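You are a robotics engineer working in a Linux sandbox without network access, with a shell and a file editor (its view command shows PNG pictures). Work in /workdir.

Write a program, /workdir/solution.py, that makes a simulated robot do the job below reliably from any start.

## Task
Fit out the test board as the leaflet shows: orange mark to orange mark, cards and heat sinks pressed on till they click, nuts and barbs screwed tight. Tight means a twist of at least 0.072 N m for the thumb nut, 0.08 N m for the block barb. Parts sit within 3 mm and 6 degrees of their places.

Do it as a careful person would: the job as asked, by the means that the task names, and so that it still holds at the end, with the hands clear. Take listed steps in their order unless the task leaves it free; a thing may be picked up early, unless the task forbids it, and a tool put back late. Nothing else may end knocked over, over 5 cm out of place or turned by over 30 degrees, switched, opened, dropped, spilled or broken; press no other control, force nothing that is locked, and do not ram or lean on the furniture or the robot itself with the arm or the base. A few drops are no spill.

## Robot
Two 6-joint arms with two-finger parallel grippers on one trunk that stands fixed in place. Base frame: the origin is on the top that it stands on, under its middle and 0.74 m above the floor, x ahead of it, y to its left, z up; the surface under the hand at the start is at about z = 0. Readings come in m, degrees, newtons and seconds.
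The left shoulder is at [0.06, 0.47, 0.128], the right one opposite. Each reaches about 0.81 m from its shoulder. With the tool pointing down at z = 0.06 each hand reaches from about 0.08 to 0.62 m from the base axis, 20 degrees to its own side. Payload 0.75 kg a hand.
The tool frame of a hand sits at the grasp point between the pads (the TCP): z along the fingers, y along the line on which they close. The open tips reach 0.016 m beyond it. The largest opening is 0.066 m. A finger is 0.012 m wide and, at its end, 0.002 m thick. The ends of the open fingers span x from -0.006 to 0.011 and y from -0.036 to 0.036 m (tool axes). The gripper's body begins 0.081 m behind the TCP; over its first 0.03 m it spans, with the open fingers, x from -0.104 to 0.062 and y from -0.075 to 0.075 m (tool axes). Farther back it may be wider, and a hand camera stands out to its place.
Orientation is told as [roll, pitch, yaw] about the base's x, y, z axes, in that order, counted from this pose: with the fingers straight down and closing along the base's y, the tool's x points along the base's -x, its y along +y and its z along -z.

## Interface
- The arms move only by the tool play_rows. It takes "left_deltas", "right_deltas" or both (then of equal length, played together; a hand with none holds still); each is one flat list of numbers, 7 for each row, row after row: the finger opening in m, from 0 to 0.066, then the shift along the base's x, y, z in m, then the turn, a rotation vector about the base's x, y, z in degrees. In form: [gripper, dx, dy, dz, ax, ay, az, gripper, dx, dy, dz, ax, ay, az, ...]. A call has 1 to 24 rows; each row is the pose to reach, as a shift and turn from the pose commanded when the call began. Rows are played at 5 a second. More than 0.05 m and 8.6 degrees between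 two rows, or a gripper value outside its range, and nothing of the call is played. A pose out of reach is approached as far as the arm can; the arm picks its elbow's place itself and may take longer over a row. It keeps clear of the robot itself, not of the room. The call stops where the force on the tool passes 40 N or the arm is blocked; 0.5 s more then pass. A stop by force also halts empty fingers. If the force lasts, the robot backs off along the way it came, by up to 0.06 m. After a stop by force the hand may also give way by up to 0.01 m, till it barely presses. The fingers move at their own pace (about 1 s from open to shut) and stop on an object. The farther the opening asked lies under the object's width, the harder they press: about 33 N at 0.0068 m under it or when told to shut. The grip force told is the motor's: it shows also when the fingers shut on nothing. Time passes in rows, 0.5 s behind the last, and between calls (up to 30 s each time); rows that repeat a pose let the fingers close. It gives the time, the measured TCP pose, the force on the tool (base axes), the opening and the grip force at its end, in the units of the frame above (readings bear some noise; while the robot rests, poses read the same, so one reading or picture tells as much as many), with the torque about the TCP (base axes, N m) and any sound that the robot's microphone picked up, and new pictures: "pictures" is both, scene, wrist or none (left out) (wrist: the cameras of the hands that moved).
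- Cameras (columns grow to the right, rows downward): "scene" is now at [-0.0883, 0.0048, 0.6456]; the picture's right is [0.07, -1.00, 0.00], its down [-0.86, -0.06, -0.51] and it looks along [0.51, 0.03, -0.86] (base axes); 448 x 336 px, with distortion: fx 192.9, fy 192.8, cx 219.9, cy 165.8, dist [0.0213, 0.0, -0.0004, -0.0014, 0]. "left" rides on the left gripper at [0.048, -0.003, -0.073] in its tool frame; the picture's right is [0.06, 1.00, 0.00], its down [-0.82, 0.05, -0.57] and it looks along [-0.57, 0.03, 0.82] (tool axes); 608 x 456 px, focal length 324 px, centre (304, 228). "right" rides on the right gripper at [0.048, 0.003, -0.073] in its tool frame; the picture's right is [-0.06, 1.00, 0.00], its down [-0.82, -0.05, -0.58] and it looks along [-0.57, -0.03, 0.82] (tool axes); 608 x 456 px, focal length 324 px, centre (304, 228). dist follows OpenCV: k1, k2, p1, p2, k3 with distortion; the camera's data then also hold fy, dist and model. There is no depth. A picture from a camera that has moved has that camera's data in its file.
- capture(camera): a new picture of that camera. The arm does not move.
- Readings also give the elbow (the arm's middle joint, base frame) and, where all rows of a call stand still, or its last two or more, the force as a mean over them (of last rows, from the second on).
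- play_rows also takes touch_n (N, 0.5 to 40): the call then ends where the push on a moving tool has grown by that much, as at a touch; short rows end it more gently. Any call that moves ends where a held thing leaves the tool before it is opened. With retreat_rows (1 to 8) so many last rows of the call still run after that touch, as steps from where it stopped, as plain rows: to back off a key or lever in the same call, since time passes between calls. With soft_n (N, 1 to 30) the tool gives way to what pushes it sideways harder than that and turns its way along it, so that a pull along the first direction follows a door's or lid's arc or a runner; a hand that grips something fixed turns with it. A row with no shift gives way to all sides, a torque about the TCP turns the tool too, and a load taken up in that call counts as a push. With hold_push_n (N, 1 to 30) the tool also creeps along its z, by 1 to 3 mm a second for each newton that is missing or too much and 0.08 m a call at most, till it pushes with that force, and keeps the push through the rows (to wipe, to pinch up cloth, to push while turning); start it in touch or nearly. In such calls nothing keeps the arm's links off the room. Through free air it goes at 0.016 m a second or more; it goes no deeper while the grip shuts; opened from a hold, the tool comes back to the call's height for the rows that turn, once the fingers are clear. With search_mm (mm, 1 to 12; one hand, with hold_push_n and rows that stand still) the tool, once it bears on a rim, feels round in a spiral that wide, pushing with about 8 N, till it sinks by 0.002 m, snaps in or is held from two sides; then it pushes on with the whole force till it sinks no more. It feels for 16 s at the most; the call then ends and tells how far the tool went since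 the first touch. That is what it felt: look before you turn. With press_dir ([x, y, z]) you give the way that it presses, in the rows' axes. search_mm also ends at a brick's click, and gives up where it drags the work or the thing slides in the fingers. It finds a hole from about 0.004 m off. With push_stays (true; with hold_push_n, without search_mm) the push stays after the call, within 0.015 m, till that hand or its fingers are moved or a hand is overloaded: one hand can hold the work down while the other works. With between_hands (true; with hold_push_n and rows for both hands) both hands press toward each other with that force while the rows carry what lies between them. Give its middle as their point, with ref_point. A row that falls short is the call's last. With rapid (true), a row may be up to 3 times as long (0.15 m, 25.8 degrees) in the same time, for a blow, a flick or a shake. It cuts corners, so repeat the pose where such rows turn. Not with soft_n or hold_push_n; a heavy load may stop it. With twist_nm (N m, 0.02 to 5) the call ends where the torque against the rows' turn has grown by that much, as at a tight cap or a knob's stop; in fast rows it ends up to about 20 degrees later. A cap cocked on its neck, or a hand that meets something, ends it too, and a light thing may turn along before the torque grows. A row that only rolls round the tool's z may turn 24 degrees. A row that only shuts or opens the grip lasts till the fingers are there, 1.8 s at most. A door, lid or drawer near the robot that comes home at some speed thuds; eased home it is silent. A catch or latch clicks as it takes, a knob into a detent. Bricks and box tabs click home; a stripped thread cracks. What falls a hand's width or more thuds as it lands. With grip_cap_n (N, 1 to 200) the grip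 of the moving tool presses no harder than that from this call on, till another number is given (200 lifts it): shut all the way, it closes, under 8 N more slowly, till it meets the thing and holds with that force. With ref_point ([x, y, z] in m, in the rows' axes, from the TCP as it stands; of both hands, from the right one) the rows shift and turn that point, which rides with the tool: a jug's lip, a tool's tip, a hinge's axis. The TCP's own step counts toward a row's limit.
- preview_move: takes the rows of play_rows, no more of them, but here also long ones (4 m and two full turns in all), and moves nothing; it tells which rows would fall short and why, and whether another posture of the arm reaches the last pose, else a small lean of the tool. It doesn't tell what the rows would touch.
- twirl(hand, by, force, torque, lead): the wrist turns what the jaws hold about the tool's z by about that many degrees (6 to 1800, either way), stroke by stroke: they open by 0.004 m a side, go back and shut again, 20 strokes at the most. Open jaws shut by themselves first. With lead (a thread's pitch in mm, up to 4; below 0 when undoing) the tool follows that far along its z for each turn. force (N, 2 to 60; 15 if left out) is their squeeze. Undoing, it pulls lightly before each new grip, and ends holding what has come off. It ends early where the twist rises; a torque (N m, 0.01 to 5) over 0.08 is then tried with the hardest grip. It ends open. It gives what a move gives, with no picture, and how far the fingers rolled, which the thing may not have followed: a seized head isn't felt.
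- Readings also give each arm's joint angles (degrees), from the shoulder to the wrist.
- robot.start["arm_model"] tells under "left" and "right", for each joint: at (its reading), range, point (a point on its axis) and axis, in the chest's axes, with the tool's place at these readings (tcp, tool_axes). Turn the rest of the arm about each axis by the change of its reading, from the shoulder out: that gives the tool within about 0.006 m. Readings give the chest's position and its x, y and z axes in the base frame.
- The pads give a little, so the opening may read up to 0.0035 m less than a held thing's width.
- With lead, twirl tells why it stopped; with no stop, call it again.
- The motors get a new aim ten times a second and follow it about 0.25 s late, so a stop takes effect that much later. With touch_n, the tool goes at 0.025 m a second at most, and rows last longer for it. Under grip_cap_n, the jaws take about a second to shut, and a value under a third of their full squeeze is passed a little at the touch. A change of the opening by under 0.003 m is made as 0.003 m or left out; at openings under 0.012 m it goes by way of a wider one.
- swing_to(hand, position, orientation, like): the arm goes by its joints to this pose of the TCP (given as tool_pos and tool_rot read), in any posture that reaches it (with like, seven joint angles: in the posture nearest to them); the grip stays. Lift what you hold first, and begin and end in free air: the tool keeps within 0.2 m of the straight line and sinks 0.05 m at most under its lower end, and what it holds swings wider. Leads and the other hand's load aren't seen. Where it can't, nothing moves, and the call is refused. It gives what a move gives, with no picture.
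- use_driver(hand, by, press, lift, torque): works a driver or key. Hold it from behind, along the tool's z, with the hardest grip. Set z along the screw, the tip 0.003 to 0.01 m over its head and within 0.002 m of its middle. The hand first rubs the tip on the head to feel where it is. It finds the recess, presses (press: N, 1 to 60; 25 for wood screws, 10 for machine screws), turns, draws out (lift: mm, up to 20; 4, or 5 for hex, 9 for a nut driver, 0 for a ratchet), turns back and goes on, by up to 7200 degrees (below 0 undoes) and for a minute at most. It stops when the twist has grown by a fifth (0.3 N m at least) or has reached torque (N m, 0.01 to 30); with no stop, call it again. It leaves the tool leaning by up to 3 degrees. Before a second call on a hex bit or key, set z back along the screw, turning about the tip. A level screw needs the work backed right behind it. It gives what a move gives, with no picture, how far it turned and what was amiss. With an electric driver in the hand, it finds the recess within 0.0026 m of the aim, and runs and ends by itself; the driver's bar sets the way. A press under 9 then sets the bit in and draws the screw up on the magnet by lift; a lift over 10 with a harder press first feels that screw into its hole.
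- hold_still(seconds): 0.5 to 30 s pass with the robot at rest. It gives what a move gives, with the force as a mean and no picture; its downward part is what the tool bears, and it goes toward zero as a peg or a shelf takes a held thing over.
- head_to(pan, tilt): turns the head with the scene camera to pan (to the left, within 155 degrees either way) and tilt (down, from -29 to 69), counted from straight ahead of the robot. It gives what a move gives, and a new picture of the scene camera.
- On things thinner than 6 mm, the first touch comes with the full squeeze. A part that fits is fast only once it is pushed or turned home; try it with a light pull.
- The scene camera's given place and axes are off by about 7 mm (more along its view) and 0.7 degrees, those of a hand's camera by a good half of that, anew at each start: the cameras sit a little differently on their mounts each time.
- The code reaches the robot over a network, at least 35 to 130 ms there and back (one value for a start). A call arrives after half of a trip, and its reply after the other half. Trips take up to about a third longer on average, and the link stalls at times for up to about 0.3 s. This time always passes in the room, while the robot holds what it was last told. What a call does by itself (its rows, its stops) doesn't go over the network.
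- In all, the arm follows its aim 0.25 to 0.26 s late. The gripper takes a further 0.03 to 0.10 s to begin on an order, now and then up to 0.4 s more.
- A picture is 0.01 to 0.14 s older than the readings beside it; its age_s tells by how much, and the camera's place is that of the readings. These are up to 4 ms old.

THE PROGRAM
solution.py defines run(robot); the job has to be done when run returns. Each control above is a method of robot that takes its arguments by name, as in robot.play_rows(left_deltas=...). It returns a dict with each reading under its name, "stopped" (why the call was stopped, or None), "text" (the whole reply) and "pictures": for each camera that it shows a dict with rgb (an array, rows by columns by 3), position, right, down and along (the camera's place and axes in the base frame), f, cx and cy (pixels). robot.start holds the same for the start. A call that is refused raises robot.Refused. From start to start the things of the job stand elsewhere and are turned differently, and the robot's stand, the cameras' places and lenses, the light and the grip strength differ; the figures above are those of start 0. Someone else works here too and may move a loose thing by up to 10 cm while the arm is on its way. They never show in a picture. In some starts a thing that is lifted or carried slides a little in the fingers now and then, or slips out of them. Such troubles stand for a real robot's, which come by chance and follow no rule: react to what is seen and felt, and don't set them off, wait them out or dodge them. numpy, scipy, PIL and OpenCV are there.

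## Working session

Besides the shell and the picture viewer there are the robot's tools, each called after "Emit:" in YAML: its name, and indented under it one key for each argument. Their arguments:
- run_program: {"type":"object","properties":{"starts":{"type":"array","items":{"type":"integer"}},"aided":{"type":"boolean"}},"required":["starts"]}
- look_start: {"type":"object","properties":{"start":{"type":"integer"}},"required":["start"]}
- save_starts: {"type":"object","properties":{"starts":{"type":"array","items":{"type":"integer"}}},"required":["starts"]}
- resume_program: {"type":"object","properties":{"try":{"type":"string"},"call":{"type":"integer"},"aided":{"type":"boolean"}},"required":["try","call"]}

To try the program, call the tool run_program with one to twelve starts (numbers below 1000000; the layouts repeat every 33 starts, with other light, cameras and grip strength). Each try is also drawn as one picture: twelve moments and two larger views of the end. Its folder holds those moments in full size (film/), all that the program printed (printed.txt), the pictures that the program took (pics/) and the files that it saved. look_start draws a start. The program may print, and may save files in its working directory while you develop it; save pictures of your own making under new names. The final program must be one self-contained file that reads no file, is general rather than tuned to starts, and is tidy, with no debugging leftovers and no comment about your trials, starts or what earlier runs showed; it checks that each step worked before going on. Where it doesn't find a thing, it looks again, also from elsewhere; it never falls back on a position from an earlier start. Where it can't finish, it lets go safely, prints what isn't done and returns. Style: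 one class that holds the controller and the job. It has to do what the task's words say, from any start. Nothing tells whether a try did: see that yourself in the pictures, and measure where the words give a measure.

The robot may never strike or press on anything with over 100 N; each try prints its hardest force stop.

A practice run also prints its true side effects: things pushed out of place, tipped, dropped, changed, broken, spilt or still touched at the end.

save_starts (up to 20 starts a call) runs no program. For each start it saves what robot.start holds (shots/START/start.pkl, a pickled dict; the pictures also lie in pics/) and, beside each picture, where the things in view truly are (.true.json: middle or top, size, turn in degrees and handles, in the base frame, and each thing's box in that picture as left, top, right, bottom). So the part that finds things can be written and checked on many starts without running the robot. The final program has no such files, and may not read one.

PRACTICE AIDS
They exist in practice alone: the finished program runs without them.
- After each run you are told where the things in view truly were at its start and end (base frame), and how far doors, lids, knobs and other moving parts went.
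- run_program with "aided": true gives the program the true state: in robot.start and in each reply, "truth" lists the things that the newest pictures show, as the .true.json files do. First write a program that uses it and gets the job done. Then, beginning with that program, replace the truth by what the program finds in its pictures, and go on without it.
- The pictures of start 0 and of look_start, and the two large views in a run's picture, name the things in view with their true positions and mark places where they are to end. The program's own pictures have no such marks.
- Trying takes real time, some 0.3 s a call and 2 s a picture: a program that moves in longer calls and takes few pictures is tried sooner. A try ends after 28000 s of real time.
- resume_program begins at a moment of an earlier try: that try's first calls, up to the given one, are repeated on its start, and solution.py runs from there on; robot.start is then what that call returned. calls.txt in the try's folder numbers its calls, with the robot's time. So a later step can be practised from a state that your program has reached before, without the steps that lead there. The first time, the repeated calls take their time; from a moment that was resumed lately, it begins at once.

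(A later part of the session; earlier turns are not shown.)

```bash
cd /workdir; cat src/24_parts.py; cat dev/x_base.py; cat dev/tools.py
```

```text
# ------------------------------------------------------------------------------------ the parts

UPRIGHT, UPSIDE_DOWN = np.eye(4), about(Y, np.pi)
ON_SIDE, ON_OTHER_SIDE = about(Y, np.pi / 2), about(Y, -np.pi / 2)
LEANS = (30, 38, 45, 52, 60, 90)


def jaws(spot, across, width, depth, leans=(0,), inward=-Z, fits=0, cost=0.0, off=PAD_MIDDLE):
    """Grasps that close across a spot of a part, with the tips reaching that deep beyond it.

    The hand comes from inward, leaning about the closing line by each of the leans (degrees), to either side
    and with its camera on either side. A grasp that leans by no more than fits serves for fitting the part."""
    return [Record(tool=facing(about(unit(across), lean * DEG)[:3, :3] @ inward, flip * np.asarray(across), spot)
                   @ frame((-off, 0, depth - TIP)), width=width, fits=abs(lean) <= fits, cost=cost + abs(lean) / 90)
            for lean in {sign * lean for lean in leans for sign in (1, -1)} for flip in (1, -1)]


def spun(grasps):
    """The grasps at each twelfth of a half turn about a round part's axis."""
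    return [Record(**{**vars(grasp), 'tool': about(Z, k * np.pi / 12) @ grasp.tool})
            for grasp in grasps for k in range(12)]


def kind(name, pieces, grasps, seats, rests, way, entry, lodged=0.0, folds=2, leans=(), homes=(), squeeze=200,
         rounds=4, **traits):
    """A kind of part, described as it sits on the board with its foot at the origin; its frame lies at its middle.

    entry, lodged: how high over its seat it is at the first touch, and when it waits to be pressed or screwed home.
    folds: how often it looks alike in a turn about z (0: round). homes: its places in a rack.
    rounds: how many stretches of a spiral it may be led along to find its way in."""
    corners = np.vstack([piece.corners for piece in pieces])
    middle = frame((corners.min(0) + corners.max(0)) / 2)
    model = build(placed(invert(middle), pieces), float(np.clip(length(np.ptp(corners, axis=0)) / 40, 1, 3)))
    grasps = [grasp for grasp in grasps if not touching(
        carry(invert(middle) @ grasp.tool, hand_points(grasp.width + 2)[0]), -0.3, [(model, UPRIGHT)]).any()]
    for grasp in grasps:
        grasp.tool = grasp.start = invert(middle) @ grasp.tool
        grasp.span = grasp.width
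    columns = {key: np.array([getattr(grasp, key) for grasp in grasps]) for key in ('tool', 'width', 'fits', 'cost')}
    bulk = frame(model.skin[:, :3].mean(0))
    return Record(name=name, model=model, seats=frame(np.array(seats, float)) @ middle, rests=np.array(rests), way=way,
                  entry=entry, lodged=lodged, folds=folds, leans=leans, squeeze=squeeze, rounds=rounds, foot=-middle[:3, 3],
                  half=model.corners.max(0), radius=length(model.corners).max(), outline=outline_points(model, 9),
                  bulk=bulk[:3, 3], twins=bulk @ turn(np.pi * np.eye(3)) @ invert(bulk),
                  homes=(frame(np.reshape(homes, (-1, 1, 3))) @ about(Z, [0, np.pi])).reshape(-1, 4, 4),
                  grasps=grasps, **columns, **traits)


def heat_sink(name, width, long, height, fins, colour, seat):
    ears = [piece for y in (-1, 1) for piece in ring(11, 4.6, (0, 2.7), (0, y * (long / 2 + 5)), colour)]
    pieces = [box(width, long, (0, 2.8), colour), *ears, *[
        box((x - 0.75, x + 0.75), long, (2, height), colour) for x in np.linspace(-1, 1, fins) * (width - 1.5) / 2]]
    grasps = jaws((0, 0, height / 2), X, width, height / 2 - 3, (0, 15, 30), fits=30)
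    grasps += jaws((0, 0, height / 2), X, width, 4, (45, 135, 180), fits=-1, cost=1)
    if long < 60:
        grasps += jaws((0, 0, height / 2 + 2), Y, long, 3.5, (0, *LEANS), fits=-1, cost=0.5)
    grasps += [grasp for x in (-1, 1) for grasp in jaws((0, 0, height / 2), Z, height, 4, (0, 30), x * X, -1, 2)]
    return kind(name, pieces, grasps, [seat], [UPRIGHT, ON_SIDE, UPSIDE_DOWN], 'press', 7, 1.7)


def processor():
    pieces = [box(45, 37.5, (0, 1.1), 'green'), box(38.5, 32.2, (0.5, 4.1), 'grey'),
              mark([(-18.5, 15.4, 4.1), (-5.8, 15.4, 4.1), (-18.5, 2.7, 4.1)], Z, 'orange')]
    grasps = [grasp for across, width in ((Y, 32.2), (X, 38.5)) for lean, depth in ((0, 2.1), (11, 1.4), (22, 0.5))
              for grasp in jaws((0, 0, 4.1), across, width, depth, (lean,), fits=lean, cost=lean / 10)]
    return kind('processor', pieces, grasps, [(0, 0, 17.8)], [UPRIGHT, UPSIDE_DOWN], 'lay', 2, folds=1, squeeze=20,
                rounds=2, leans=turn(14 * DEG * np.array([X, -X, Y, -Y])))


def water_block():
    pieces = [rounded_box(52.2, 70.4, (5, 20), 3, 'grey'), box(52, 70, (0, 5.1), 'orange'),
              patch(42, 8, 20.9, colour='blue')]
    for y in (-22, 22):
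        pieces += ring(20.7, 11.4, (19, 27.6), (0, y))[:2]
    for x, y in STUDS:
        pieces += ring(14, 5.1, (4.9, 7.5), (x, y), 'grey')
        pieces += placed(about(Z, np.arctan2(y, x)), [box((20, 54), 9.2, (4.9, 7.5), 'grey')])
    grasps = jaws((0, 0, 13), X, 52.2, 7, (0, 15, 30), fits=30) + jaws((0, 0, 10), X, 52.2, 4, (180,), cost=1)
    return kind('water block', pieces, grasps, [(0, 0, 21.9)], [UPRIGHT, UPSIDE_DOWN], 'lay', 26.8)


def round_grasps(width, height, level, depth, fits):
    """Along the axis, centred for twirling; aslant for standing the part up; crosswise or by its ends for carrying it."""
    by_ends = [grasp for x in (-1, 1) for grasp in jaws((0, 0, height / 2), Z, height, 3.5, (0, 25), x * X, -1, 2)]
    return by_ends + spun(jaws((0, 0, level), Y, width, depth, (0,), off=0)
                          + jaws((0, 0, level), Y, width, 3.5, (20, 90, 180), fits=fits, cost=0.5)
                          + jaws((0, 0, level), Y, width, min(width / 2 - 4.7, 3.5), (*LEANS[:-1], 135), cost=0.5))


def spring():
    pieces = [*ring(12, 5, (16.8, 18), colour='grey')[:2], *ring(12, 5, (0, 1.2), colour='grey')[::2],
              drum(10.3, (0.5, 17.5), colour='grey')]
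    return kind('mounting spring', pieces, round_grasps(12, 18, 9, 5, 20), [(x, y, 29.4) for x, y in STUDS],
                [UPRIGHT, ON_SIDE], 'lay', 24.2, folds=0)


def thumb_nut():
    pieces = [*ring(17.6, 4.8, (5, 16), colour='grey')[:2], *ring(11.6, 4.8, (0, 5.1), colour='grey')[::2]]
    return kind('thumb nut', pieces, round_grasps(17.6, 16, 10.5, 7.5, 0), [(x, y, 46.7) for x, y in STUDS],
                [UPRIGHT, ON_SIDE, UPSIDE_DOWN], 'screw', 7, 4.1, folds=0, pitch=0.7, torque=0.072)


def barb():
    pieces = [drum(12.4, (0, 5.5), colour='gold'), drum(19.6, (4.7, 15.9), colour='gold'),
              drum(11.5, (15, 20.8), colour='gold'), mark(circle(9.1, 29), Z), mark(circle(9.5, 0), -Z),
              *[solid(np.vstack([circle(13.3, low), circle(10.9, high)]), 'gold') for low, high in ((19.8, 24.2), (24, 29))]]
    return kind('block barb', pieces, round_grasps(19.6, 29, 10.2, 3.5, 0), [(0, y, 45.6) for y in (22, -22)],
                [UPRIGHT, ON_SIDE], 'screw', 3.9, 3.9, folds=0, rounds=0, pitch=1.3, torque=0.08)


def memory_stick():
    pieces = [box((-46, 63), 6.6, (7, 36), 'grey'), box((-63, -46.1), 6.8, (7, 36), 'orange'),
              box(133.4, 1.3, (0, 31), 'dark'), *[patch((x - 0.8, x + 0.8), 6.6, 36) for x in np.linspace(-36, 53, 10)]]
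    grasps = [grasp for x in (0, -20, 20) for grasp in jaws((x, 0, 28), Y, 6.8, 7, (0, 15, 30), fits=30, cost=abs(x) / 15)]
    grasps += [grasp for x in (-52, 52) for grasp in jaws((x, 0, 27), Y, 6.8, 6, (0, 25, 50, 90), fits=-1, cost=0.5)]
    grasps += [grasp for x in (-40, 0, 40) for y in (-1, 1) for grasp in jaws((x, 0, 18), Z, 36, 2, (0,), y * Y, -1, 1)]
    return kind('memory stick', pieces, grasps, [(0, y, 16.8) for y in MEMORY_ROWS],
                [about(X, np.pi / 2), about(X, -np.pi / 2)], 'press', 13, 4.2, folds=1,
                homes=[(-8, y, 22) for y in RACK_ROWS])


def graphics_card():
    face = frame((0, 0, 39.3), np.array([Y, -Z, -X]).T)
    fans = [mark(circle(size, 15.7, (y, 0)), Z, colour) for y in (-34, 34) for size, colour in ((42, 'dark'), (14, None))]
    pieces = [box(1.6, 150, (13.9, 64), 'dark'), box(1.6, 85, (7.9, 14.4), 'dark'), box(1.6, 85, (0, 8), 'gold'),
              *placed(face, [rounded_box(141.6, 49.2, (0.7, 15.7), 2, 'red'), *fans])]
    grasps = [grasp for y in (0, -20, 20)
              for grasp in jaws((-7.45, y, 54), X, 16.5, 9, (0, 15, 30), fits=30, cost=abs(y) / 15)]
    grasps += [grasp for y in (-55, 55) for grasp in jaws((-7.45, y, 50), X, 16.5, 9, (0, 45, 90), fits=-1, cost=1)]
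    grasps += [grasp for y in (-1, 1) for x in (-1, 1) for aslant in (-0.15, 0, 0.3, 0.6)
               for grasp in jaws((-7.45, 56 * y, 39), Z, 50, 5, (0,), unit((x, -aslant * y, 0)), -1, 1 + abs(aslant))]
    return kind('graphics card', pieces, grasps, [(134, 10, 16)], [ON_OTHER_SIDE, ON_SIDE], 'press', 13.7, 3, folds=1,
                homes=[(125, 260, 36)], leans=about(Y, np.radians([-60, -30, 0, 30, 60, -120, 120])))


# In the leaflet's order.
KINDS = [processor(), heat_sink('long heat sink', 22, 70, 13, 7, 'grey', (92, 45, 16.5)),
         heat_sink('square heat sink', 32, 32, 15, 9, 'gold', (92, -48, 16.5)),
         heat_sink('narrow heat sink', 14, 48, 20, 4, 'blue', (-68, 0, 16.5)),
         water_block(), spring(), thumb_nut(), barb(), memory_stick(), graphics_card()]
SPRING, BARB = KINDS[5], KINDS[7]
SMALL_KINDS = [kind for kind in KINDS if not kind.folds]
LARGE_KINDS = [KINDS[k] for k in (9, 4, 8, 3, 2, 1, 0)]


def between_fingers(kind, tools, rim):
    """From where to where the part extends along the closing line, within the fingers' outline grown by the rim."""
    points = np.float32(np.vstack([kind.model.edges[:, :3], kind.model.skin[::2, :3]]))
    extents = []
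    for some in np.array_split(np.float32(invert(tools)), len(tools) // 200 + 1):
        x, y, z = np.moveaxis(carry(some, points), -1, 0)
        inside = (z < TIP + rim) & (np.abs(x - PAD_MIDDLE) < 5 + rim + 0.24 * (TIP - z))
        extents.append(np.c_[np.where(inside, y, 99).min(1), np.where(inside, y, -99).max(1)])
    return np.vstack(extents).T


def stray_grasps(kind, random, count):
    """Listed grasps, shifted and turned at random on the faces that they close on, and set askew to them.

    Gives the listed ones' numbers, the tool's frames when shut and before that, and the skews."""
    numbers, pads = random.integers(len(kind.grasps), size=count), frame((PAD_MIDDLE, 0, TIP - 4))
    shifts, skews = random.normal(size=(2, count, 3)) * (1, 0, 1) * random.random((2, count, 1))
    shut = kind.tool[numbers] @ pads @ frame(shifts * (2 + 0.2 * kind.radius)) @ about(Y, random.uniform(0, 7, count))
    return numbers, shut @ invert(pads), shut @ turn(skews * 20 * DEG) @ invert(pads), length(skews) * 20 * DEG


def rivals_of(kind):
    """The kinds that may be taken for this one from afar."""
    return [kind] if kind.folds else SMALL_KINDS


def at_home(kind, poses):
    """At which of the poses the part stands in a groove of its rack."""
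    return (length(poses[:, None, :3, 3] - kind.homes[:, :3, 3]) < 6).any(1) & (poses[:, 2, 2] > 0.985)


def proud_of(kind, pose, seat):
    """How far a part stands over its seat: a round one at its middle, any other at its highest corner."""
    rises = (carry(pose, kind.model.corners) - carry(seat, kind.model.corners))[:, 2]
    return rises.max() if kind.folds else rises.mean()


def on_table(kind, poses):
    return raised(poses, -carry(poses, kind.model.corners)[..., 2:].min(-2))


def right_way_up(kind, poses):
    """A spring is alike at both ends, so it is never noted as upside down."""
    return np.where((poses[..., 2:3, 2:3] < -0.5) & (kind is SPRING), poses @ UPSIDE_DOWN, poses)


def spins_of(kind):
    """The turns about its z axis that leave a part as it was."""
    count = kind.folds or 24
    return about(Z, np.arange(count) * 2 * np.pi / count)


def levelled(kind, pose):
    """The pose, with a round part's y axis level; and that set straight on its nearest rest."""
    if not kind.folds:
        pose = facing(pose[:3, 2], np.cross(Z, pose[:3, 2]) + 0.3 * Y * (abs(pose[2, 2]) > 0.98), pose[:3, 3])
        pose = pose @ about(Z, np.pi * (pose[2, 0] > 0.5))
    ups = np.vstack([kind.rests[:, 2, :3], -kind.rests[:, 2, :3], Z]) @ pose[:3, :3].T
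    up = ups[np.argmax(ups[:, 2])]
    return pose, nudged(pose, np.r_[0, 0, 0, unit(np.cross(up, Z)) * np.arccos(min(up[2], 1))])
import sys,time,pickle,os,traceback,re; sys.path.insert(0,'/workdir/dev')
from job import *
np.set_printoptions(precision=2,suppress=True,linewidth=190)
KIND={k.name:k for k in KINDS}
def plain(bodies):
    names={id(m):n for n,m in dict(F1=FINGERS[1],F0=FINGERS[-1],PALM=PALM,FORE=FORE,UPPER=UPPER).items()}; names.update({id(k.model):k.name for k in KINDS})
    return [(names[id(m)],T) for m,T in bodies]
def fmt(x):
    if isinstance(x,np.ndarray) and x.shape==(6,): return '[%.1f %.1f %.1f | %.1f %.1f %.1f]'%(*x[:3],*x[3:]/DEG)
    if isinstance(x,np.ndarray): return str(x.round(1))
    return '%.2f'%x if isinstance(x,(float,np.floating)) else str(x)
def gname(kind,g):
    n=[i for i,h in enumerate(kind.grasps) if h is g]
    return n[0] if n else 'IMPROVISED skew %.0f span %.0f'%(length(gap(g.start,g.tool)[3:])/DEG,g.span)
class Logged(Job):
    limit=3000; patience=600; t=0; t_add=0
    def __init__(s,robot):
        sys.stdout=open('out.txt','w',buffering=1); os.makedirs('w',exist_ok=True)
        s.n=0; s.tag=''; s.things={}; s.moves=[]; s.views=[]; s.t0=time.time(); s.reply=robot.start; super().__init__(robot); s.heed(robot.start)
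        s.start_no=int(re.search(r'start(\d+)',os.getcwd()).group(1))
    def heed(s,r):
        s.truth=r.get('truth') or []
        for t in s.truth:
            c=np.array(t['centre'])*1000
            for k in list(s.things):
                if k[0]==t['name'] and length(c-k[1:])<5: del s.things[k]
            s.things[(t['name'],*c)]=t
    def shift(s): return np.r_[np.round((s.base[:2,3]-(-303,-25))/50)*50+(-303,-25),0]
    def true_near(s,part,place=None):
        place=part.pose[:3,3] if place is None else place
        c=[(np.array(t['centre'])*1000+s.shift(),t) for t in s.truth if t['name']==part.kind.name]
        if not c: return ''
        p,t=min(c,key=lambda c:length(c[0]-place)); return 'true %s yaw %s tilt %s'%(p.round(),t.get('yaw'),t.get('tilt'))
    def note(s,what,part,*a):
        print('%4d'%s.n,what,*[fmt(x) for x in a], ('%s at %s up %s %s'%(part.kind.name,part.pose[:3,3].round(1),part.pose[2,:3].round(2),s.true_near(part))) if what in('examined','verified','doubtful','not found') else '', ' '.join('%.2f'%f.value for f in getattr(part,'fits',[])) if what in('examined','doubtful','not found') else '')
    def call(s,control,**a):
        if s.limit and (s.t>s.limit or s.t-s.t_add>s.patience): raise TimeoutError('guard')
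        try: r=super().call(control,**a)
        except Setback as e: print('    ',s.n,'REFUSED',e); raise
        s.n+=1; s.heed(r); s.reply=r; s.t=r.get('t') or s.t
        extra=[l for l in r['text'].split('\n') if l and not l.startswith(('t:','left_','right_','chest','head pan','left joints','right joints','truth','stops so far'))]
        if control not in('capture','head_to') and extra: print('    ',s.n,control,'|'.join(extra)[:420],'| stopped:' if r.get('stopped') else '',r.get('stopped') or '')
        return r
    def play(s,arm,rows,opening=None,touches=False,**o):
        q0,l0=arm.q,arm.aim; ok=super().play(arm,rows,opening,touches,**o); s.moves.append((s.n,arm.name,q0,l0,np.array(rows),arm.q,arm.aim,np.r_[arm.force,arm.torque],ok,{**o,'touches':touches})); return ok
    def shoot(s,cam):
        v=super().shoot(cam); v.n=s.n; cv2.imwrite('w/%03d.png'%s.n,v.rgb[:,:,::-1]); return v
    def place_view(s,v):
        v=super().place_view(v); a=v.arm
        if not hasattr(v,'tag'): v.tag,v.truth=s.tag,s.truth
        pickle.dump(dict(n=v.n,tag=v.tag,arm=a.name,q=v.q,pose=v.pose,tool=v.tool,width=v.width,f=v.f,fix=v.fix,truth=v.truth,blockers=plain(v.blockers),cover=plain(v.cover),
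            mount=mount_frame(a),load=a.load and (a.load.kind.name,a.grasp,a.grip),parts=[(p.kind.name,p.pose,p.seat) for p in s.parts]),open('w/%03d.pkl'%v.n,'wb'))
        return v
    def save(s,name='state.pkl'):
        ix=lambda p:None if p is None else [i for i,q in enumerate(s.parts) if q is p][0]
        pickle.dump(dict(n=s.n,arms=[{**vars(a),'load':ix(a.load)} for a in s.arms],base=s.base,moves=s.moves if name=='state.pkl' else [],things=s.things,leaflet=s.leaflet,blanks=[(k.name,p) for k,p in s.blanks],
            parts=[{**{k:v for k,v in vars(p).items() if k not in('views','fits')},'kind':p.kind.name} for p in s.parts]),open(name,'wb'))
        print('saved',name,s.n,'calls',round(time.time()-s.t0),'s real',round(time.process_time(),1),'s cpu, t',s.now())
    def now(s): return s.reply.get('t') or s.reply.get('time') or (re.search(r't: ([\d.]+)',s.reply.get('text','')) or [0,None])[1]
    def mark(s): s.save('w/at%d.pk'%s.n)
    def restore(s,name):
        st=pickle.load(open(name,'rb')); s.parts=[Record(**{**p,'kind':KIND[p['kind']]}) for p in st['parts']]
        s.arms=[Record(**{**a,'load':None if a['load'] is None else s.parts[a['load']]}) for a in st['arms']]
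        s.base,s.leaflet,s.n=st['base'],st['leaflet'],st['n']; s.blanks=[(KIND[k],p) for k,p in st['blanks']]; s.furnish(); s.read(s.robot.start)
    def quick(s):
        import glob
        for d in sorted(glob.glob('/workdir/runs/*_start%d'%s.start_no))[::-1]:
            f=sorted(glob.glob(d+'/w/at*.pk'),key=lambda f:int(f.split('at')[-1][:-3]))
            if f and int(d.split('/')[-1][:3])>=22 and int(f[0].split('at')[-1][:-3])>60:
                s.restore(f[0]); s.n=0; print('quick from',f[0])
                for a in s.arms: a.aim,a.adrift=a.q,True; s.follow(a,s.arc_way(a.q,s.parking(a,0)),50); a.stray=np.zeros(6)
                for p in s.parts:
                    if p.kind is SPRING and p.pose[2,2]<0: p.pose=p.pose@UPSIDE_DOWN
                return True
        return False
    def fit(s,arm,seat,pose): s.mark(); return super().fit(arm,seat,pose)
    def add(s,kind): s.t_add=s.t; print('=====',kind.name,'t',s.t); s.mark(); return super().add(kind)
    def hand_over(s,arm,*a): print('     hand over from',arm.name); return super().hand_over(arm,*a)
    def search(s,kind): print('     search',kind.name,s.missed_at.round()); return super().search(kind)
    def take(s,arm,part,grasp):
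        T=part.pose@grasp.start; print('     take',part.kind.name,arm.name,gname(part.kind,grasp),'lean %.0f'%np.degrees(np.arccos(np.clip(-T[2,2],-1,1))),'w',grasp.width,'fits',grasp.fits); return super().take(arm,part,grasp)
    def job(s,todo=None,fresh=True):
        try:
            if fresh=='quick' and s.quick(): pass
            elif fresh: s.start_up(); print('missing',[(k.name,s.missing(k)) for k in KINDS if s.missing(k)],'t',s.reply.get('t'))
            for kind in ([KINDS[k] for k in todo] if todo else [k for k in KINDS for _ in s.free_seats(k)]):
                try: s.add(kind)
                except Setback as e:
                    print('GAVE UP',e); s.stand_down()
                    if kind.name in('water block','mounting spring'): break
            s.stand_down(); print('LEFT',[(k.name,len(s.free_seats(k))) for k in KINDS if s.free_seats(k)])
        except Exception: print(traceback.format_exc())
        finally: s.save()
import sys,time,pickle,os,glob; sys.path.insert(0,'/workdir/dev')
from job import *
np.set_printoptions(precision=2,suppress=True,linewidth=190)
MODELS=dict(F1=FINGERS[1],F0=FINGERS[-1],PALM=PALM,FORE=FORE,UPPER=UPPER,**{k.name:k.model for k in KINDS}); KIND={k.name:k for k in KINDS}
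def load(run,tag=None,ns=None,state='state.pkl'):
    d=glob.glob(f'/workdir/runs/{run}')[0]; st=pickle.load(open(d+'/'+state,'rb')); arms={a['name']:Record(**a) for a in st['arms']}; V=[]
    for f in sorted(glob.glob(d+'/w/*.pkl'),key=lambda f:int(os.path.basename(f)[:-4])):
        if ns is not None and int(os.path.basename(f)[:-4]) not in ns: continue
        m=pickle.load(open(f,'rb'))
        if tag is not None and m['tag'] not in ([tag] if isinstance(tag,str) else tag): continue
        v=Record(**m); v.rgb=cv2.imread(f[:-3]+'png')[:,:,::-1].copy(); v.centre=np.array([303.5,227.5]); v.arm=arms[m['arm']]; v.run=run
        v.blockers=[(MODELS[n],T) for n,T in v.blockers]; v.cover=[(MODELS[n],T) for n,T in v.cover]
        V.append(v)
    st=Record(**st); st.arms=list(arms.values()); st.dir=d
    st.shift=np.r_[np.round((st.base[:2,3]-(-303,-25))/50)*50+(-303,-25),0]
    return V,st
def truth(st):
    return [(k[0],np.array(k[1:])+st.shift,t.get('yaw',t.get('turn')),t) for k,t in st.things.items()]
def dummy(st):
    j=Job.__new__(Job); j.random=np.random.default_rng(0); j.arms=st.arms; j.base=st.base; j.parts=[]; j.leaflet=st.leaflet; j.maps={}
    for a in j.arms: a.load=None
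    j.furnish(); return j
def vis(model,T,v,others=()):
    E=model.edges; eye=(invert(T)@v.pose)[:3,3]; d=unit(eye-E[:,:3]); a,b=(d*E[:,6:9]).sum(1),(d*E[:,9:12]).sum(1)
    k=np.nonzero(np.where(E[:,12]>0,a*b<0,np.maximum(a,b)>0.1))[0]
    return k[~hidden_by(model,eye,E[k,:3])]
def crop(v,items,centre,half,size=380,gamma=0.8,upright=True):
    """virtual camera aimed at centre, showing +-half mm, z up; items=[(model,T)]"""
    c=np.array(centre,float); d=c-v.pose[:3,3]; P=facing(d,-Z if abs(unit(d)[2])<0.97 else -X,v.pose[:3,3]); f=size/2/half*length(d)
    w=Record(pose=P,f=f,centre=np.array([size/2,size/2])); K=lambda u:np.array([[u.f,0,u.centre[0]],[0,u.f,u.centre[1]],[0,0,1]])
    im=cv2.warpPerspective(v.rgb,K(v)@v.pose[:3,:3].T@P[:3,:3]@np.linalg.inv(K(w)),(size,size),flags=cv2.INTER_CUBIC|cv2.WARP_INVERSE_MAP)
    im=(255*(im/255.)**gamma).astype(np.uint8)
    for m,T,*col in items:
        k=vis(m,T,v)
        for p in project(w,carry(T,m.edges[k,:3]))[0]:
            if np.abs(p).max()<1e4: cv2.circle(im,(int(p[0]*4),int(p[1]*4)),4,col[0] if col else (255,0,255),-1,cv2.LINE_AA,2)
    cv2.putText(im,str(getattr(v,'n','')),(2,12),0,0.4,(255,255,0),1); return im
def ortho(v,T,xr,yr,z,res=0.15,gamma=0.8,tick=10):
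    """plane z of frame T; image x = T.x to the right, image y = T.y up"""
    w=Record(pose=invert(T)@v.pose,f=v.f,centre=v.centre); sh=(int((xr[1]-xr[0])/res),int((yr[1]-yr[0])/res))
    im=from_above(w,v.rgb,(xr[0],yr[0]),sh,res,z); im=np.ascontiguousarray((255*(im/255.)**gamma).astype(np.uint8).transpose(1,0,2)[::-1])
    return ticks(im,xr,yr,res,tick)
def ticks(im,xr,yr,res,tick):
    for x in np.arange(np.ceil(xr[0]/tick)*tick,xr[1],tick):
        for y in np.arange(np.ceil(yr[0]/tick)*tick,yr[1],tick):
            p=(int((x-xr[0])/res),int(im.shape[0]-1-(y-yr[0])/res)); cv2.drawMarker(im,p,(255,0,255) if x==0 or y==0 else (0,255,255),cv2.MARKER_CROSS,5,1)
            if y-tick<yr[0]: cv2.putText(im,'%d'%x,(p[0]-8,im.shape[0]-3),0,0.33,(255,0,0),1)
            if x-tick<xr[0]: cv2.putText(im,'%d'%y,(0,p[1]+3),0,0.33,(255,0,0),1)
    return im
def sheet(ims,cols,out='a'):
    H=max(i.shape[0] for i in ims);W=max(i.shape[1] for i in ims); ims=[np.pad(i,((0,H-i.shape[0]),(0,W-i.shape[1]),(0,0))) for i in ims]
    while len(ims)%cols: ims.append(np.zeros_like(ims[0]))
    cv2.imwrite(f'/workdir/v/{out}.png',np.vstack([np.hstack(ims[k:k+cols]) for k in range(0,len(ims),cols)])[:,:,::-1])
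def flow(ims,width,out='a'):
    rows=[[]]
    for i in ims:
        if rows[-1] and sum(j.shape[1] for j in rows[-1])+i.shape[1]>width: rows.append([])
        rows[-1].append(i)
    R=[]
    for r in rows:
        H=max(i.shape[0] for i in r); a=np.hstack([np.pad(i,((0,H-i.shape[0]),(0,0),(0,0))) for i in r]); R.append(np.pad(a,((0,0),(0,max(0,width-a.shape[1])),(0,0))))
    cv2.imwrite(f'/workdir/v/{out}.png',np.vstack(R)[:,:,::-1])
def thing(st,name,near=None):
    c=[(carry(st.base,np.array([k[1:]]))[0],t) for k,t in st.things.items() if k[0]==name]
    return min(c,key=lambda c:length(c[0]-near)) if near is not None else c[0]
def aim(V):
    """point where the views' aim rays meet"""
    A=np.zeros((3,3));b=np.zeros(3)
    for v in V: r=v.pose[:3,:3]@unit((0,110-228,324)); M=np.eye(3)-np.outer(r,r); A+=M; b+=M@v.pose[:3,3]
    return np.linalg.solve(A,b)
def share(model,T,V,blockers=(),w=0.6):
    a=b=0
    for v in V:
        P,px,n,s=edges_in_view(model,T,v,blockers(v) if callable(blockers) else blockers)
        if len(P):
            o,st=edge_profiles(v,px,n,3); a+=s@(st*np.exp(-0.5*(o/w)**2)).max(1); b+=s.sum()
    return a/max(b,1)
def fingermask(v):
    return []
def dims(make,P,sets,free=None,rounds=3,span=1.2,doubt=None,step=1.5,blockers=()):
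    """sets=[[T,views]]; coordinate search on the edge share"""
    P=dict(P)
    for r in range(rounds):
        m=build(make(Record(**P)),step)
        if doubt is not None:
            for s in sets: s[0]=fit_edges([(m,v,blockers(v) if callable(blockers) else blockers) for v in s[1]],s[0],doubt,reaches=(6,3,2) if r==0 else (2,2))[0]
        for k in (free or P):
            xs=P[k]+np.linspace(-1,1,7)*span*0.55**r
            sc=[np.mean([share(m,s[0],s[1],blockers,0.9 if r==0 else 0.6) for s in sets]) for m in (build(make(Record(**{**P,k:x})),step) for x in xs)]
            i=int(np.argmax(sc)); x=xs[i]
            if 0<i<6: x+=(xs[1]-xs[0])*(sc[i+1]-sc[i-1])/(4*sc[i]-2*sc[i+1]-2*sc[i-1]+1e-12)
            P[k]=round(float(x),2)
    m=build(make(Record(**P)),step); print(P,'share',[round(share(m,s[0],s[1],blockers),2) for s in sets]); return P,m
def revive(run,at=None):
    """A job as it was at a checkpoint (the last one up to call at)."""
    d=glob.glob(f'/workdir/runs/{run}')[0]; f=d+'/state.pkl'
    if at is not None: f=d+'/w/at%d.pk'%max(n for n in (int(f.split('at')[-1][:-3]) for f in glob.glob(d+'/w/at*.pk')) if n<=at)
    st=pickle.load(open(f,'rb')); j=Job.__new__(Job); j.random=np.random.default_rng(0); j.maps={}
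    j.parts=[Record(**{**p,'kind':KIND[p['kind']]}) for p in st['parts']]
    j.arms=[Record(**{**a,'load':None if a['load'] is None else j.parts[a['load']]}) for a in st['arms']]
    j.base,j.leaflet=st['base'],st['leaflet']; j.blanks=[(KIND[k],p) for k,p in st['blanks']]; j.furnish(); j.things=st['things']; j.note=lambda *a:None; return j
def why(j,part,pose=None,rise=LIFT):
    pose=part.pose if pose is None else pose; kind=part.kind; tools=pose@kind.tool
    for arm in j.arms:
        q=joints_for(arm,tools); above=carry(tools,PALM.corners)[...,2].min(1)>5
        r=above&within_range(arm,q,2*DEG); b=r&within_range(arm,joints_for(arm,backed(tools,STAND_OFF)),1.5*DEG); u=b&within_range(arm,joints_for(arm,raised(tools,rise)),1.5*DEG)
        o=u&off_own_body(arm,q); f=np.isfinite(j.reach_costs(arm,tools,kind.width,part,rise))
        print('   ',arm.name,'above',above.sum(),'range',r.sum(),'backed',b.sum(),'raised',u.sum(),'own',o.sum(),'free',f.sum(),np.flatnonzero(f)[:20])
def gname(kind,g):
    n=[i for i,h in enumerate(kind.grasps) if h is g]
    return n[0] if n else 'IMPROVISED skew %.0f span %.0f'%(length(gap(g.start,g.tool)[3:])/DEG,g.span)
```

```bash
cd /workdir/runs; for d in 028_*; do echo $d $(tail -1 $d/out.txt) pics $(ls $d/w/*.png | wc -l); done; grep -E "^Setback|GAVE UP|^LEFT|Traceback|Error|^missing|IMPROV|search |=====" 028_start56/out.txt | uniq -c
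```

```text
028_start35 saved state.pkl 1557 calls 5191 s real 168.7 s cpu, t 2468.6 pics 331
028_start36 saved state.pkl 859 calls 2806 s real 268.7 s cpu, t 1420.4 pics 273
028_start38 saved state.pkl 1454 calls 5042 s real 145.1 s cpu, t 2328.1 pics 302
028_start41 saved state.pkl 1589 calls 5491 s real 320.3 s cpu, t 2590.7 pics 389
028_start46 saved state.pkl 1450 calls 4877 s real 141.9 s cpu, t 2222.9 pics 313
028_start47 saved state.pkl 1412 calls 4866 s real 154.4 s cpu, t 2250.1 pics 302
028_start48 saved state.pkl 557 calls 1760 s real 159.4 s cpu, t 884.8 pics 171
028_start53 saved state.pkl 1556 calls 5348 s real 325.0 s cpu, t 2549.6 pics 359
028_start56 saved state.pkl 1717 calls 5983 s real 288.4 s cpu, t 2800.4 pics 399
028_start62 saved state.pkl 1327 calls 4773 s real 192.9 s cpu, t 2174.2 pics 288
      1 missing [('block barb', 1)] t None
      1 ===== processor t 327.1
      1 ===== long heat sink t 376.3
      1 ===== square heat sink t 423.2
      1 ===== narrow heat sink t 471.2
      1      take narrow heat sink left IMPROVISED skew 1 span 50 lean 32 w 48 fits False
     10 Setback: no clear way for the left arm.
      1 ===== water block t 684.2
      1 Setback: stopped in row 5 (left hand): the force on the tool passed its limit at 40 N (the readings are from after the stop); the commanded pose is now the measured one.
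      2 Setback: stopped in row 4 (left hand): the force on the tool passed its limit at 40 N (the readings are from after the stop); the commanded pose is now the measured one.
      1 ===== mounting spring t 854.7
      1 ===== mounting spring t 905.4
      1 ===== mounting spring t 948.9
      1 ===== mounting spring t 1000.8
      1 ===== thumb nut t 1039.0
      1 ===== thumb nut t 1171.4
      1 ===== thumb nut t 1310.5
      1 Setback: the thumb nut does not go in.
      1 ===== thumb nut t 1628.5
      1 Setback: the thumb nut is not where it was.
      1      search thumb nut [ 143. -209.    8.]
      1      take thumb nut right IMPROVISED skew 1 span 18 lean 36 w 16.0 fits False
      1 ===== block barb t 1935.1
      1 Setback: the block barb is not where it was.
      1      search block barb [ 101. -264.   10.]
      1 ===== block barb t 2342.3
      1 ===== memory stick t 2487.7
      1 ===== memory stick t 2547.2
      1 ===== memory stick t 2606.2
      1 ===== memory stick t 2670.3
      1 ===== graphics card t 2735.0
      1 Traceback (most recent call last):
      1     def add(s,kind): s.t_add=s.t; print('=====',kind.name,'t',s.t); s.mark(); return super().add(kind)
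      1     if s.limit and (s.t>s.limit or s.t-s.t_add>s.patience): raise TimeoutError('guard')
      1 TimeoutError: guard
```

```bash
cd /workdir; cat src/10_geometry.py; cat dev/mv.py dev/hit.py dev/lg.sh dev/ed.py
```

```text
"""Fits out the test board with two arms.

Lengths are in mm and angles in radians unless a name says otherwise. The world frame has the
board's axes (x away from the robot, y to its left, z up) and its origin on the table top, under
the middle of the processor socket. A frame is a 4 x 4 matrix.
"""
import contextlib
import itertools
from types import SimpleNamespace as Record

import cv2
import numpy as np
from scipy.spatial import ConvexHull, cKDTree
from scipy.spatial.transform import Rotation

cv2.setNumThreads(1)

# ------------------------------------------------------------------------------------ geometry

X, Y, Z = np.eye(3)
DEG = np.pi / 180


def unit(v):
    v = np.asarray(v, float)
    return v / np.maximum(np.linalg.norm(v, axis=-1, keepdims=True), 1e-12)


def length(v):
    return np.linalg.norm(v, axis=-1)


def frame(p=(0, 0, 0), axes=np.eye(3)):
    """The frame(s) with origin p and the given axes as columns."""
    p, axes = np.asarray(p, float), np.asarray(axes, float)
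    T = np.zeros(np.broadcast_shapes(p.shape[:-1], axes.shape[:-2]) + (4, 4))
    T[..., :3, :3], T[..., :3, 3], T[..., 3, 3] = axes, p, 1
    return T


def turn(vector):
    """The frame(s) turned by a rotation vector."""
    v = np.asarray(vector, float)
    return frame(axes=Rotation.from_rotvec(v.reshape(-1, 3)).as_matrix().reshape(v.shape + (3,)))


def about(axis, angle):
    return turn(np.multiply.outer(angle, axis))


def turn_of(T):
    return Rotation.from_matrix(T[..., :3, :3]).as_rotvec()


def invert(T):
    axes = np.swapaxes(T[..., :3, :3], -1, -2)
    return frame(-(axes @ T[..., :3, 3:])[..., 0], axes)


def carry(T, points):
    """Points (n x 3) taken through one frame or many."""
    return points @ np.swapaxes(T[..., :3, :3], -1, -2) + T[..., None, :3, 3]


def nudged(T, step):
    """T shifted by step[:3] and turned about its own origin by step[3:], in the outer axes."""
    return frame(T[..., :3, 3] + step[..., :3], turn(step[..., 3:])[..., :3, :3] @ T[..., :3, :3])


def gap(goal, T):
    """The step that nudges T onto goal."""
    return np.concatenate([goal[..., :3, 3] - T[..., :3, 3], turn_of(goal @ invert(T))], -1)


def raised(T, height):
    return frame(height * Z) @ T


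def backed(T, distance):
    return T @ frame(-distance * Z)


def facing(z, y, p=(0, 0, 0)):
    """The frame(s) at p with the given z axis, and a y axis as near to y as can be."""
    z = unit(z)
    x = unit(np.cross(y, z))
    z = np.broadcast_to(z, x.shape)
    return frame(p, np.stack([x, np.cross(z, x), z], -1))


def grid(*axes):
    return np.stack(np.meshgrid(*axes, indexing='ij'), -1).reshape(-1, len(axes)).astype(float)


# ------------------------------------------------------------------------------------ the arms

UPPER_ARM, ELBOW_SET, FOREARM, HAND = np.hypot(59.55, 300), np.arctan2(59.55, 300), 300.0, 199.7
SHOULDERS = {'left': (59.9, 470, 128), 'right': (59.9, -470, 128)}
MOUNTS = {'left': frame((47.7, -2.85, -72.1)) @ turn(np.radians((-28.07, -26.43, 83.64))),
          'right': frame((47.7, 2.85, -73.6)) @ turn(np.radians((-26.86, -28.51, 90.21)))}
DOWN = frame(axes=np.diag([-1.0, 1.0, -1.0]))
JOINT_AXES = np.array([Z, Y, Y, Z, Y, Z])
LINKS = np.array([0 * Z, 0 * Z, (59.55, 0, 300), FOREARM * Z, 0 * Z, HAND * Z])
JOINT_RANGE = {'left': np.radians([(-75, -95, 19, -110, 14, -168), (62, 68, 160, 110, 122, 168)]),
               'right': np.radians([(-62, -95, 19, -110, 14, -168), (75, 68, 160, 110, 122, 168)])}
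SAG, FRICTION = np.radians([0, 1.43, 0.55, 0.45, 0.2, 0]), np.radians([0.15, 0.22, 0.17, 0.1, 0.14, 0.12])
JITTER = np.radians([0.1, 0.14, 0.2, 0.14, 0.18, 0.19])
STIFFNESS = np.array([200, 550, 550, 110, 250, 50]) * 1000.0  # N mm for a radian
# What is unknown about an arm: joint offsets, sag of four joints, shoulder frame, hand length, camera mount.
ARM_SPREAD = np.r_[[3 * DEG] * 6, [0.3 * DEG] * 4, 25, 25, 2, 0.3 * DEG, 0.3 * DEG, 0.1 * DEG,
                   1, [3] * 3, [0.7 * DEG] * 3]


def link_frames(q):
    """The frames behind the six joints, from the shoulder; the last is the tool's."""
    steps = turn(np.asarray(q)[..., None] * JOINT_AXES)
    steps[..., :3, 3] = LINKS
    for j in range(1, 6):
        steps[..., j, :, :] = steps[..., j - 1, :, :] @ steps[..., j, :, :]
    return steps


def forward(q):
    return link_frames(q)[..., 5, :, :]


def shoulder_and_elbow(radius, height):
    cosine = (radius ** 2 + height ** 2 - UPPER_ARM ** 2 - FOREARM ** 2) / (2 * UPPER_ARM * FOREARM)
    bend = np.arccos(np.clip(cosine, -1, 1))
    lift = np.arctan2(FOREARM * np.sin(bend), UPPER_ARM + FOREARM * np.cos(bend))
    return np.arctan2(radius, height) - lift - ELBOW_SET, bend + ELBOW_SET


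def inverse(T):
    """Joint angles for tool frames; out of reach, the elbow comes out stretched beyond its range."""
    x, y, z = np.moveaxis(T[..., :3, 3] - HAND * T[..., :3, 2], -1, 0)
    waist = np.arctan2(y, x)
    shoulder, elbow = shoulder_and_elbow(np.hypot(x, y), z)
    M = about(Y, -shoulder - elbow) @ about(Z, -waist) @ T
    return np.stack([waist, shoulder, elbow, np.arctan2(M[..., 1, 2], M[..., 0, 2]),
                     np.arccos(np.clip(M[..., 2, 2], -1, 1)), np.arctan2(M[..., 2, 1], -M[..., 2, 0])], -1)


def to_cylinder(q):
    """Coordinates in which a straight way keeps the hand's height and lean and the joints' ranges."""
    upper, fore = q[1] + ELBOW_SET, q[1] + q[2]
    return np.array([q[0], UPPER_ARM * np.sin(upper) + FOREARM * np.sin(fore),
                     UPPER_ARM * np.cos(upper) + FOREARM * np.cos(fore), q[3], fore + q[4], q[5]])


def from_cylinder(c):
    shoulder, elbow = shoulder_and_elbow(c[..., 1], c[..., 2])
    return np.stack([c[..., 0], shoulder, elbow, c[..., 3], c[..., 4] - shoulder - elbow, c[..., 5]], -1)


def jacobian(q, point=None):
    """How a point that rides on the tool shifts and turns with each joint (6 x 6)."""
    links = link_frames(q)
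    axes = np.einsum('jab,jb->ja', links[:, :3, :3], JOINT_AXES)
    point = links[5, :3, 3] if point is None else point
    return np.hstack([np.cross(axes, point - links[:, :3, 3]), axes]).T


def weight_moments(q):
    """The arm's weight on the shoulder, elbow, forearm roll and wrist pitch, each about 1 at most."""
    upper, fore = np.sin(q[..., 1] + ELBOW_SET), np.sin(q[..., 1] + q[..., 2])
    level = np.cos(q[..., 1] + q[..., 2])
    pitch = fore * np.cos(q[..., 3]) * np.cos(q[..., 4]) + level * np.sin(q[..., 4])
    return np.stack([0.6 * upper + 0.4 * fore, fore, -fore * np.sin(q[..., 3]) * np.sin(q[..., 4]), pitch], -1)


def dead_band(q):
    """How far the joints' aims may lie from their readings without moving them: the middle and half the width."""
    sag = SAG * np.r_[0, weight_moments(q), 0]
    return -sag, FRICTION + 0.53 * np.abs(sag)


def joint_errors(arm, q):
    errors = np.zeros_like(q) + arm.errors[:6]
    errors[..., 1:5] += arm.errors[6:10] * weight_moments(q)
    return errors


def shoulder_frame(arm):
    return nudged(arm.shoulder, arm.errors[10:16])


def mount_frame(arm):
    return nudged(MOUNTS[arm.name], arm.errors[17:23])


def true_tool(arm, q):
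    """Where the tool truly is in the world when the joints read q."""
    return true_links(arm, q)[2]


def true_links(arm, q):
    """The frames of the upper arm, the forearm and the tool."""
    links = shoulder_frame(arm) @ link_frames(q + joint_errors(arm, q))
    return links[..., 1, :, :], links[..., 2, :, :], backed(links[..., 5, :, :], -arm.errors[16])


def joints_for(arm, T):
    """What the joints read when the tool is truly at T."""
    q = inverse(invert(shoulder_frame(arm)) @ backed(T, arm.errors[16]))
    return q - joint_errors(arm, q - arm.errors[:6])


def within_range(arm, q, margin=0.0):
    low, high = JOINT_RANGE[arm.name]
    return ((q > low + margin) & (q < high - margin)).all(-1)


def camera_model(arm, q):
    """The hand camera's true frame, and its derivative by the arm's unknown errors (6 x 23)."""
    base, true_q = shoulder_frame(arm), q + joint_errors(arm, q)
    tool = true_tool(arm, q)
    camera = tool @ mount_frame(arm)
    joints = np.kron(np.eye(2), base[:3, :3]) @ jacobian(true_q, (invert(base) @ camera)[:3, 3])
    stand = np.eye(6)
    stand[:3, 3:] = np.cross(np.eye(3), camera[:3, 3] - base[:3, 3]).T
    return camera, np.hstack([joints, joints[:, 1:5] * weight_moments(q), stand,
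                              np.r_[tool[:3, 2], 0, 0, 0][:, None], np.kron(np.eye(2), tool[:3, :3])])


def refit_arm(arm):
    """Fits the arm's errors to all its sightings of the board and of its own fingers."""
    for _ in range(3):
        normal, right = np.diag(ARM_SPREAD ** -2.0), -arm.errors / ARM_SPREAD ** 2
        for q, seen, weight in arm.sightings:
            if q is None:
                miss, slope = gap(seen, mount_frame(arm)), np.eye(23)[17:]
            else:
                camera, slope = camera_model(arm, q)
                miss = gap(seen, camera)
            trust = 1 / np.sqrt(1 + miss @ weight @ miss / 20)
            normal += trust * slope.T @ weight @ slope
            right += trust * slope.T @ weight @ miss
        step = np.linalg.solve(normal, right)
        arm.errors, arm.doubt = arm.errors + step, np.linalg.inv(normal)
        if np.abs(step / ARM_SPREAD).max() < 0.01:
            break
import sys; sys.path.insert(0,'/workdir/dev')
from tools import *
st=pickle.load(open(f'/workdir/runs/{sys.argv[1]}/state.pkl','rb')); a,b=int(sys.argv[2]),int(sys.argv[3])
for n,name,q0,l0,rows,q1,l1,F,ok,o in st['moves']:
    if a<=n<=b: print(n,len(rows),'want',((rows[-1]-q0)/DEG).round(2),'got',((q1-q0)/DEG).round(2),'aim-q',((l1-q1)/DEG).round(2),'dz %.1f'%(forward(q1)[2,3]-forward(q0)[2,3]),F[:3],ok,{k:v for k,v in o.items() if v})
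from tools import *
run,n=sys.argv[1],int(sys.argv[2]); j=revive(run,n); st=pickle.load(open(f'/workdir/runs/{run}/state.pkl','rb'))
for m in st['moves']:
    if m[0]<n: [a for a in j.arms if a.name==m[1]][0].q=m[5]
    if m[0]==n: mv=m
arm=[a for a in j.arms if a.name==mv[1]][0]; o=j.other(arm); H=j.heights()[0]
print('other tool',true_tool(o,o.q)[:3,3].round(),'leaflet',None if j.leaflet is None else j.leaflet[:3,3].round())
for k,q in enumerate(np.vstack([mv[2],mv[4][:9],mv[5]])):
    up,fo,T=true_links(arm,q); P=np.vstack([carry(T,hand_points(66)[0]),carry(fo,FORE_POINTS),carry(up,UPPER_POINTS)]); c=P[:,2]-height_at(H,P); i=c.argmin()
    d=np.min([distance_to(m,carry(invert(B),P)) for m,B in j.bodies(o)],0)
    print(k,(q/DEG).round(),'tcp',T[:3,3].round(),'z',T[:3,2].round(1),'clear %.0f at'%c[i],P[i].round(),(invert(T)@np.r_[P[i],1])[:3].round(),'other %.0f'%d.min(),P[d.argmin()].round())
#!/bin/bash
# lg.sh run [extra exclusion regex]
grep -v -E "^saved|stops so far: [0-9]+, the hardest at [0-9]+ N  $|stray \[${2:+|$2}" /workdir/runs/$1/out.txt | sed -e 's/; the commanded pose.*//' -e "s/stray change.*//" -e "s/{'stopped.*//" -e 's/-0\.0\b/0/g' -e 's/\b0\.0\b/0/g' -e 's/  */ /g' | cut -c1-230
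import re,glob
def sub(old,new,count=1):
    hits=[f for f in glob.glob('/workdir/src/*.py') if old in open(f).read()]
    assert len(hits)==1,(len(hits),old[:80]); s=open(hits[0]).read(); assert s.count(old)==count,(s.count(old),old[:80]); open(hits[0],'w').write(s.replace(old,new))
def put(name,new):
    """replaces a whole def (method or function) by new text"""
    hits=[]
    for f in glob.glob('/workdir/src/*.py'):
        s=open(f).read(); m=re.search(r'^( *)def %s\(.*?(?=\n\n+\1(?:def |# -----|class |[A-Z_]+(?:, [A-Z_]+)* = |# )|\n\n\ndef |\n*\Z)'%name,s,re.S|re.M)
        if m and len(m.group(1))==len(new.lstrip('\n'))-len(new.lstrip()): hits.append((f,s,m))
    assert len(hits)==1,(name,len(hits)); f,s,m=hits[0]; open(f,'w').write(s[:m.start()]+new.strip('\n')+s[m.end():])
```

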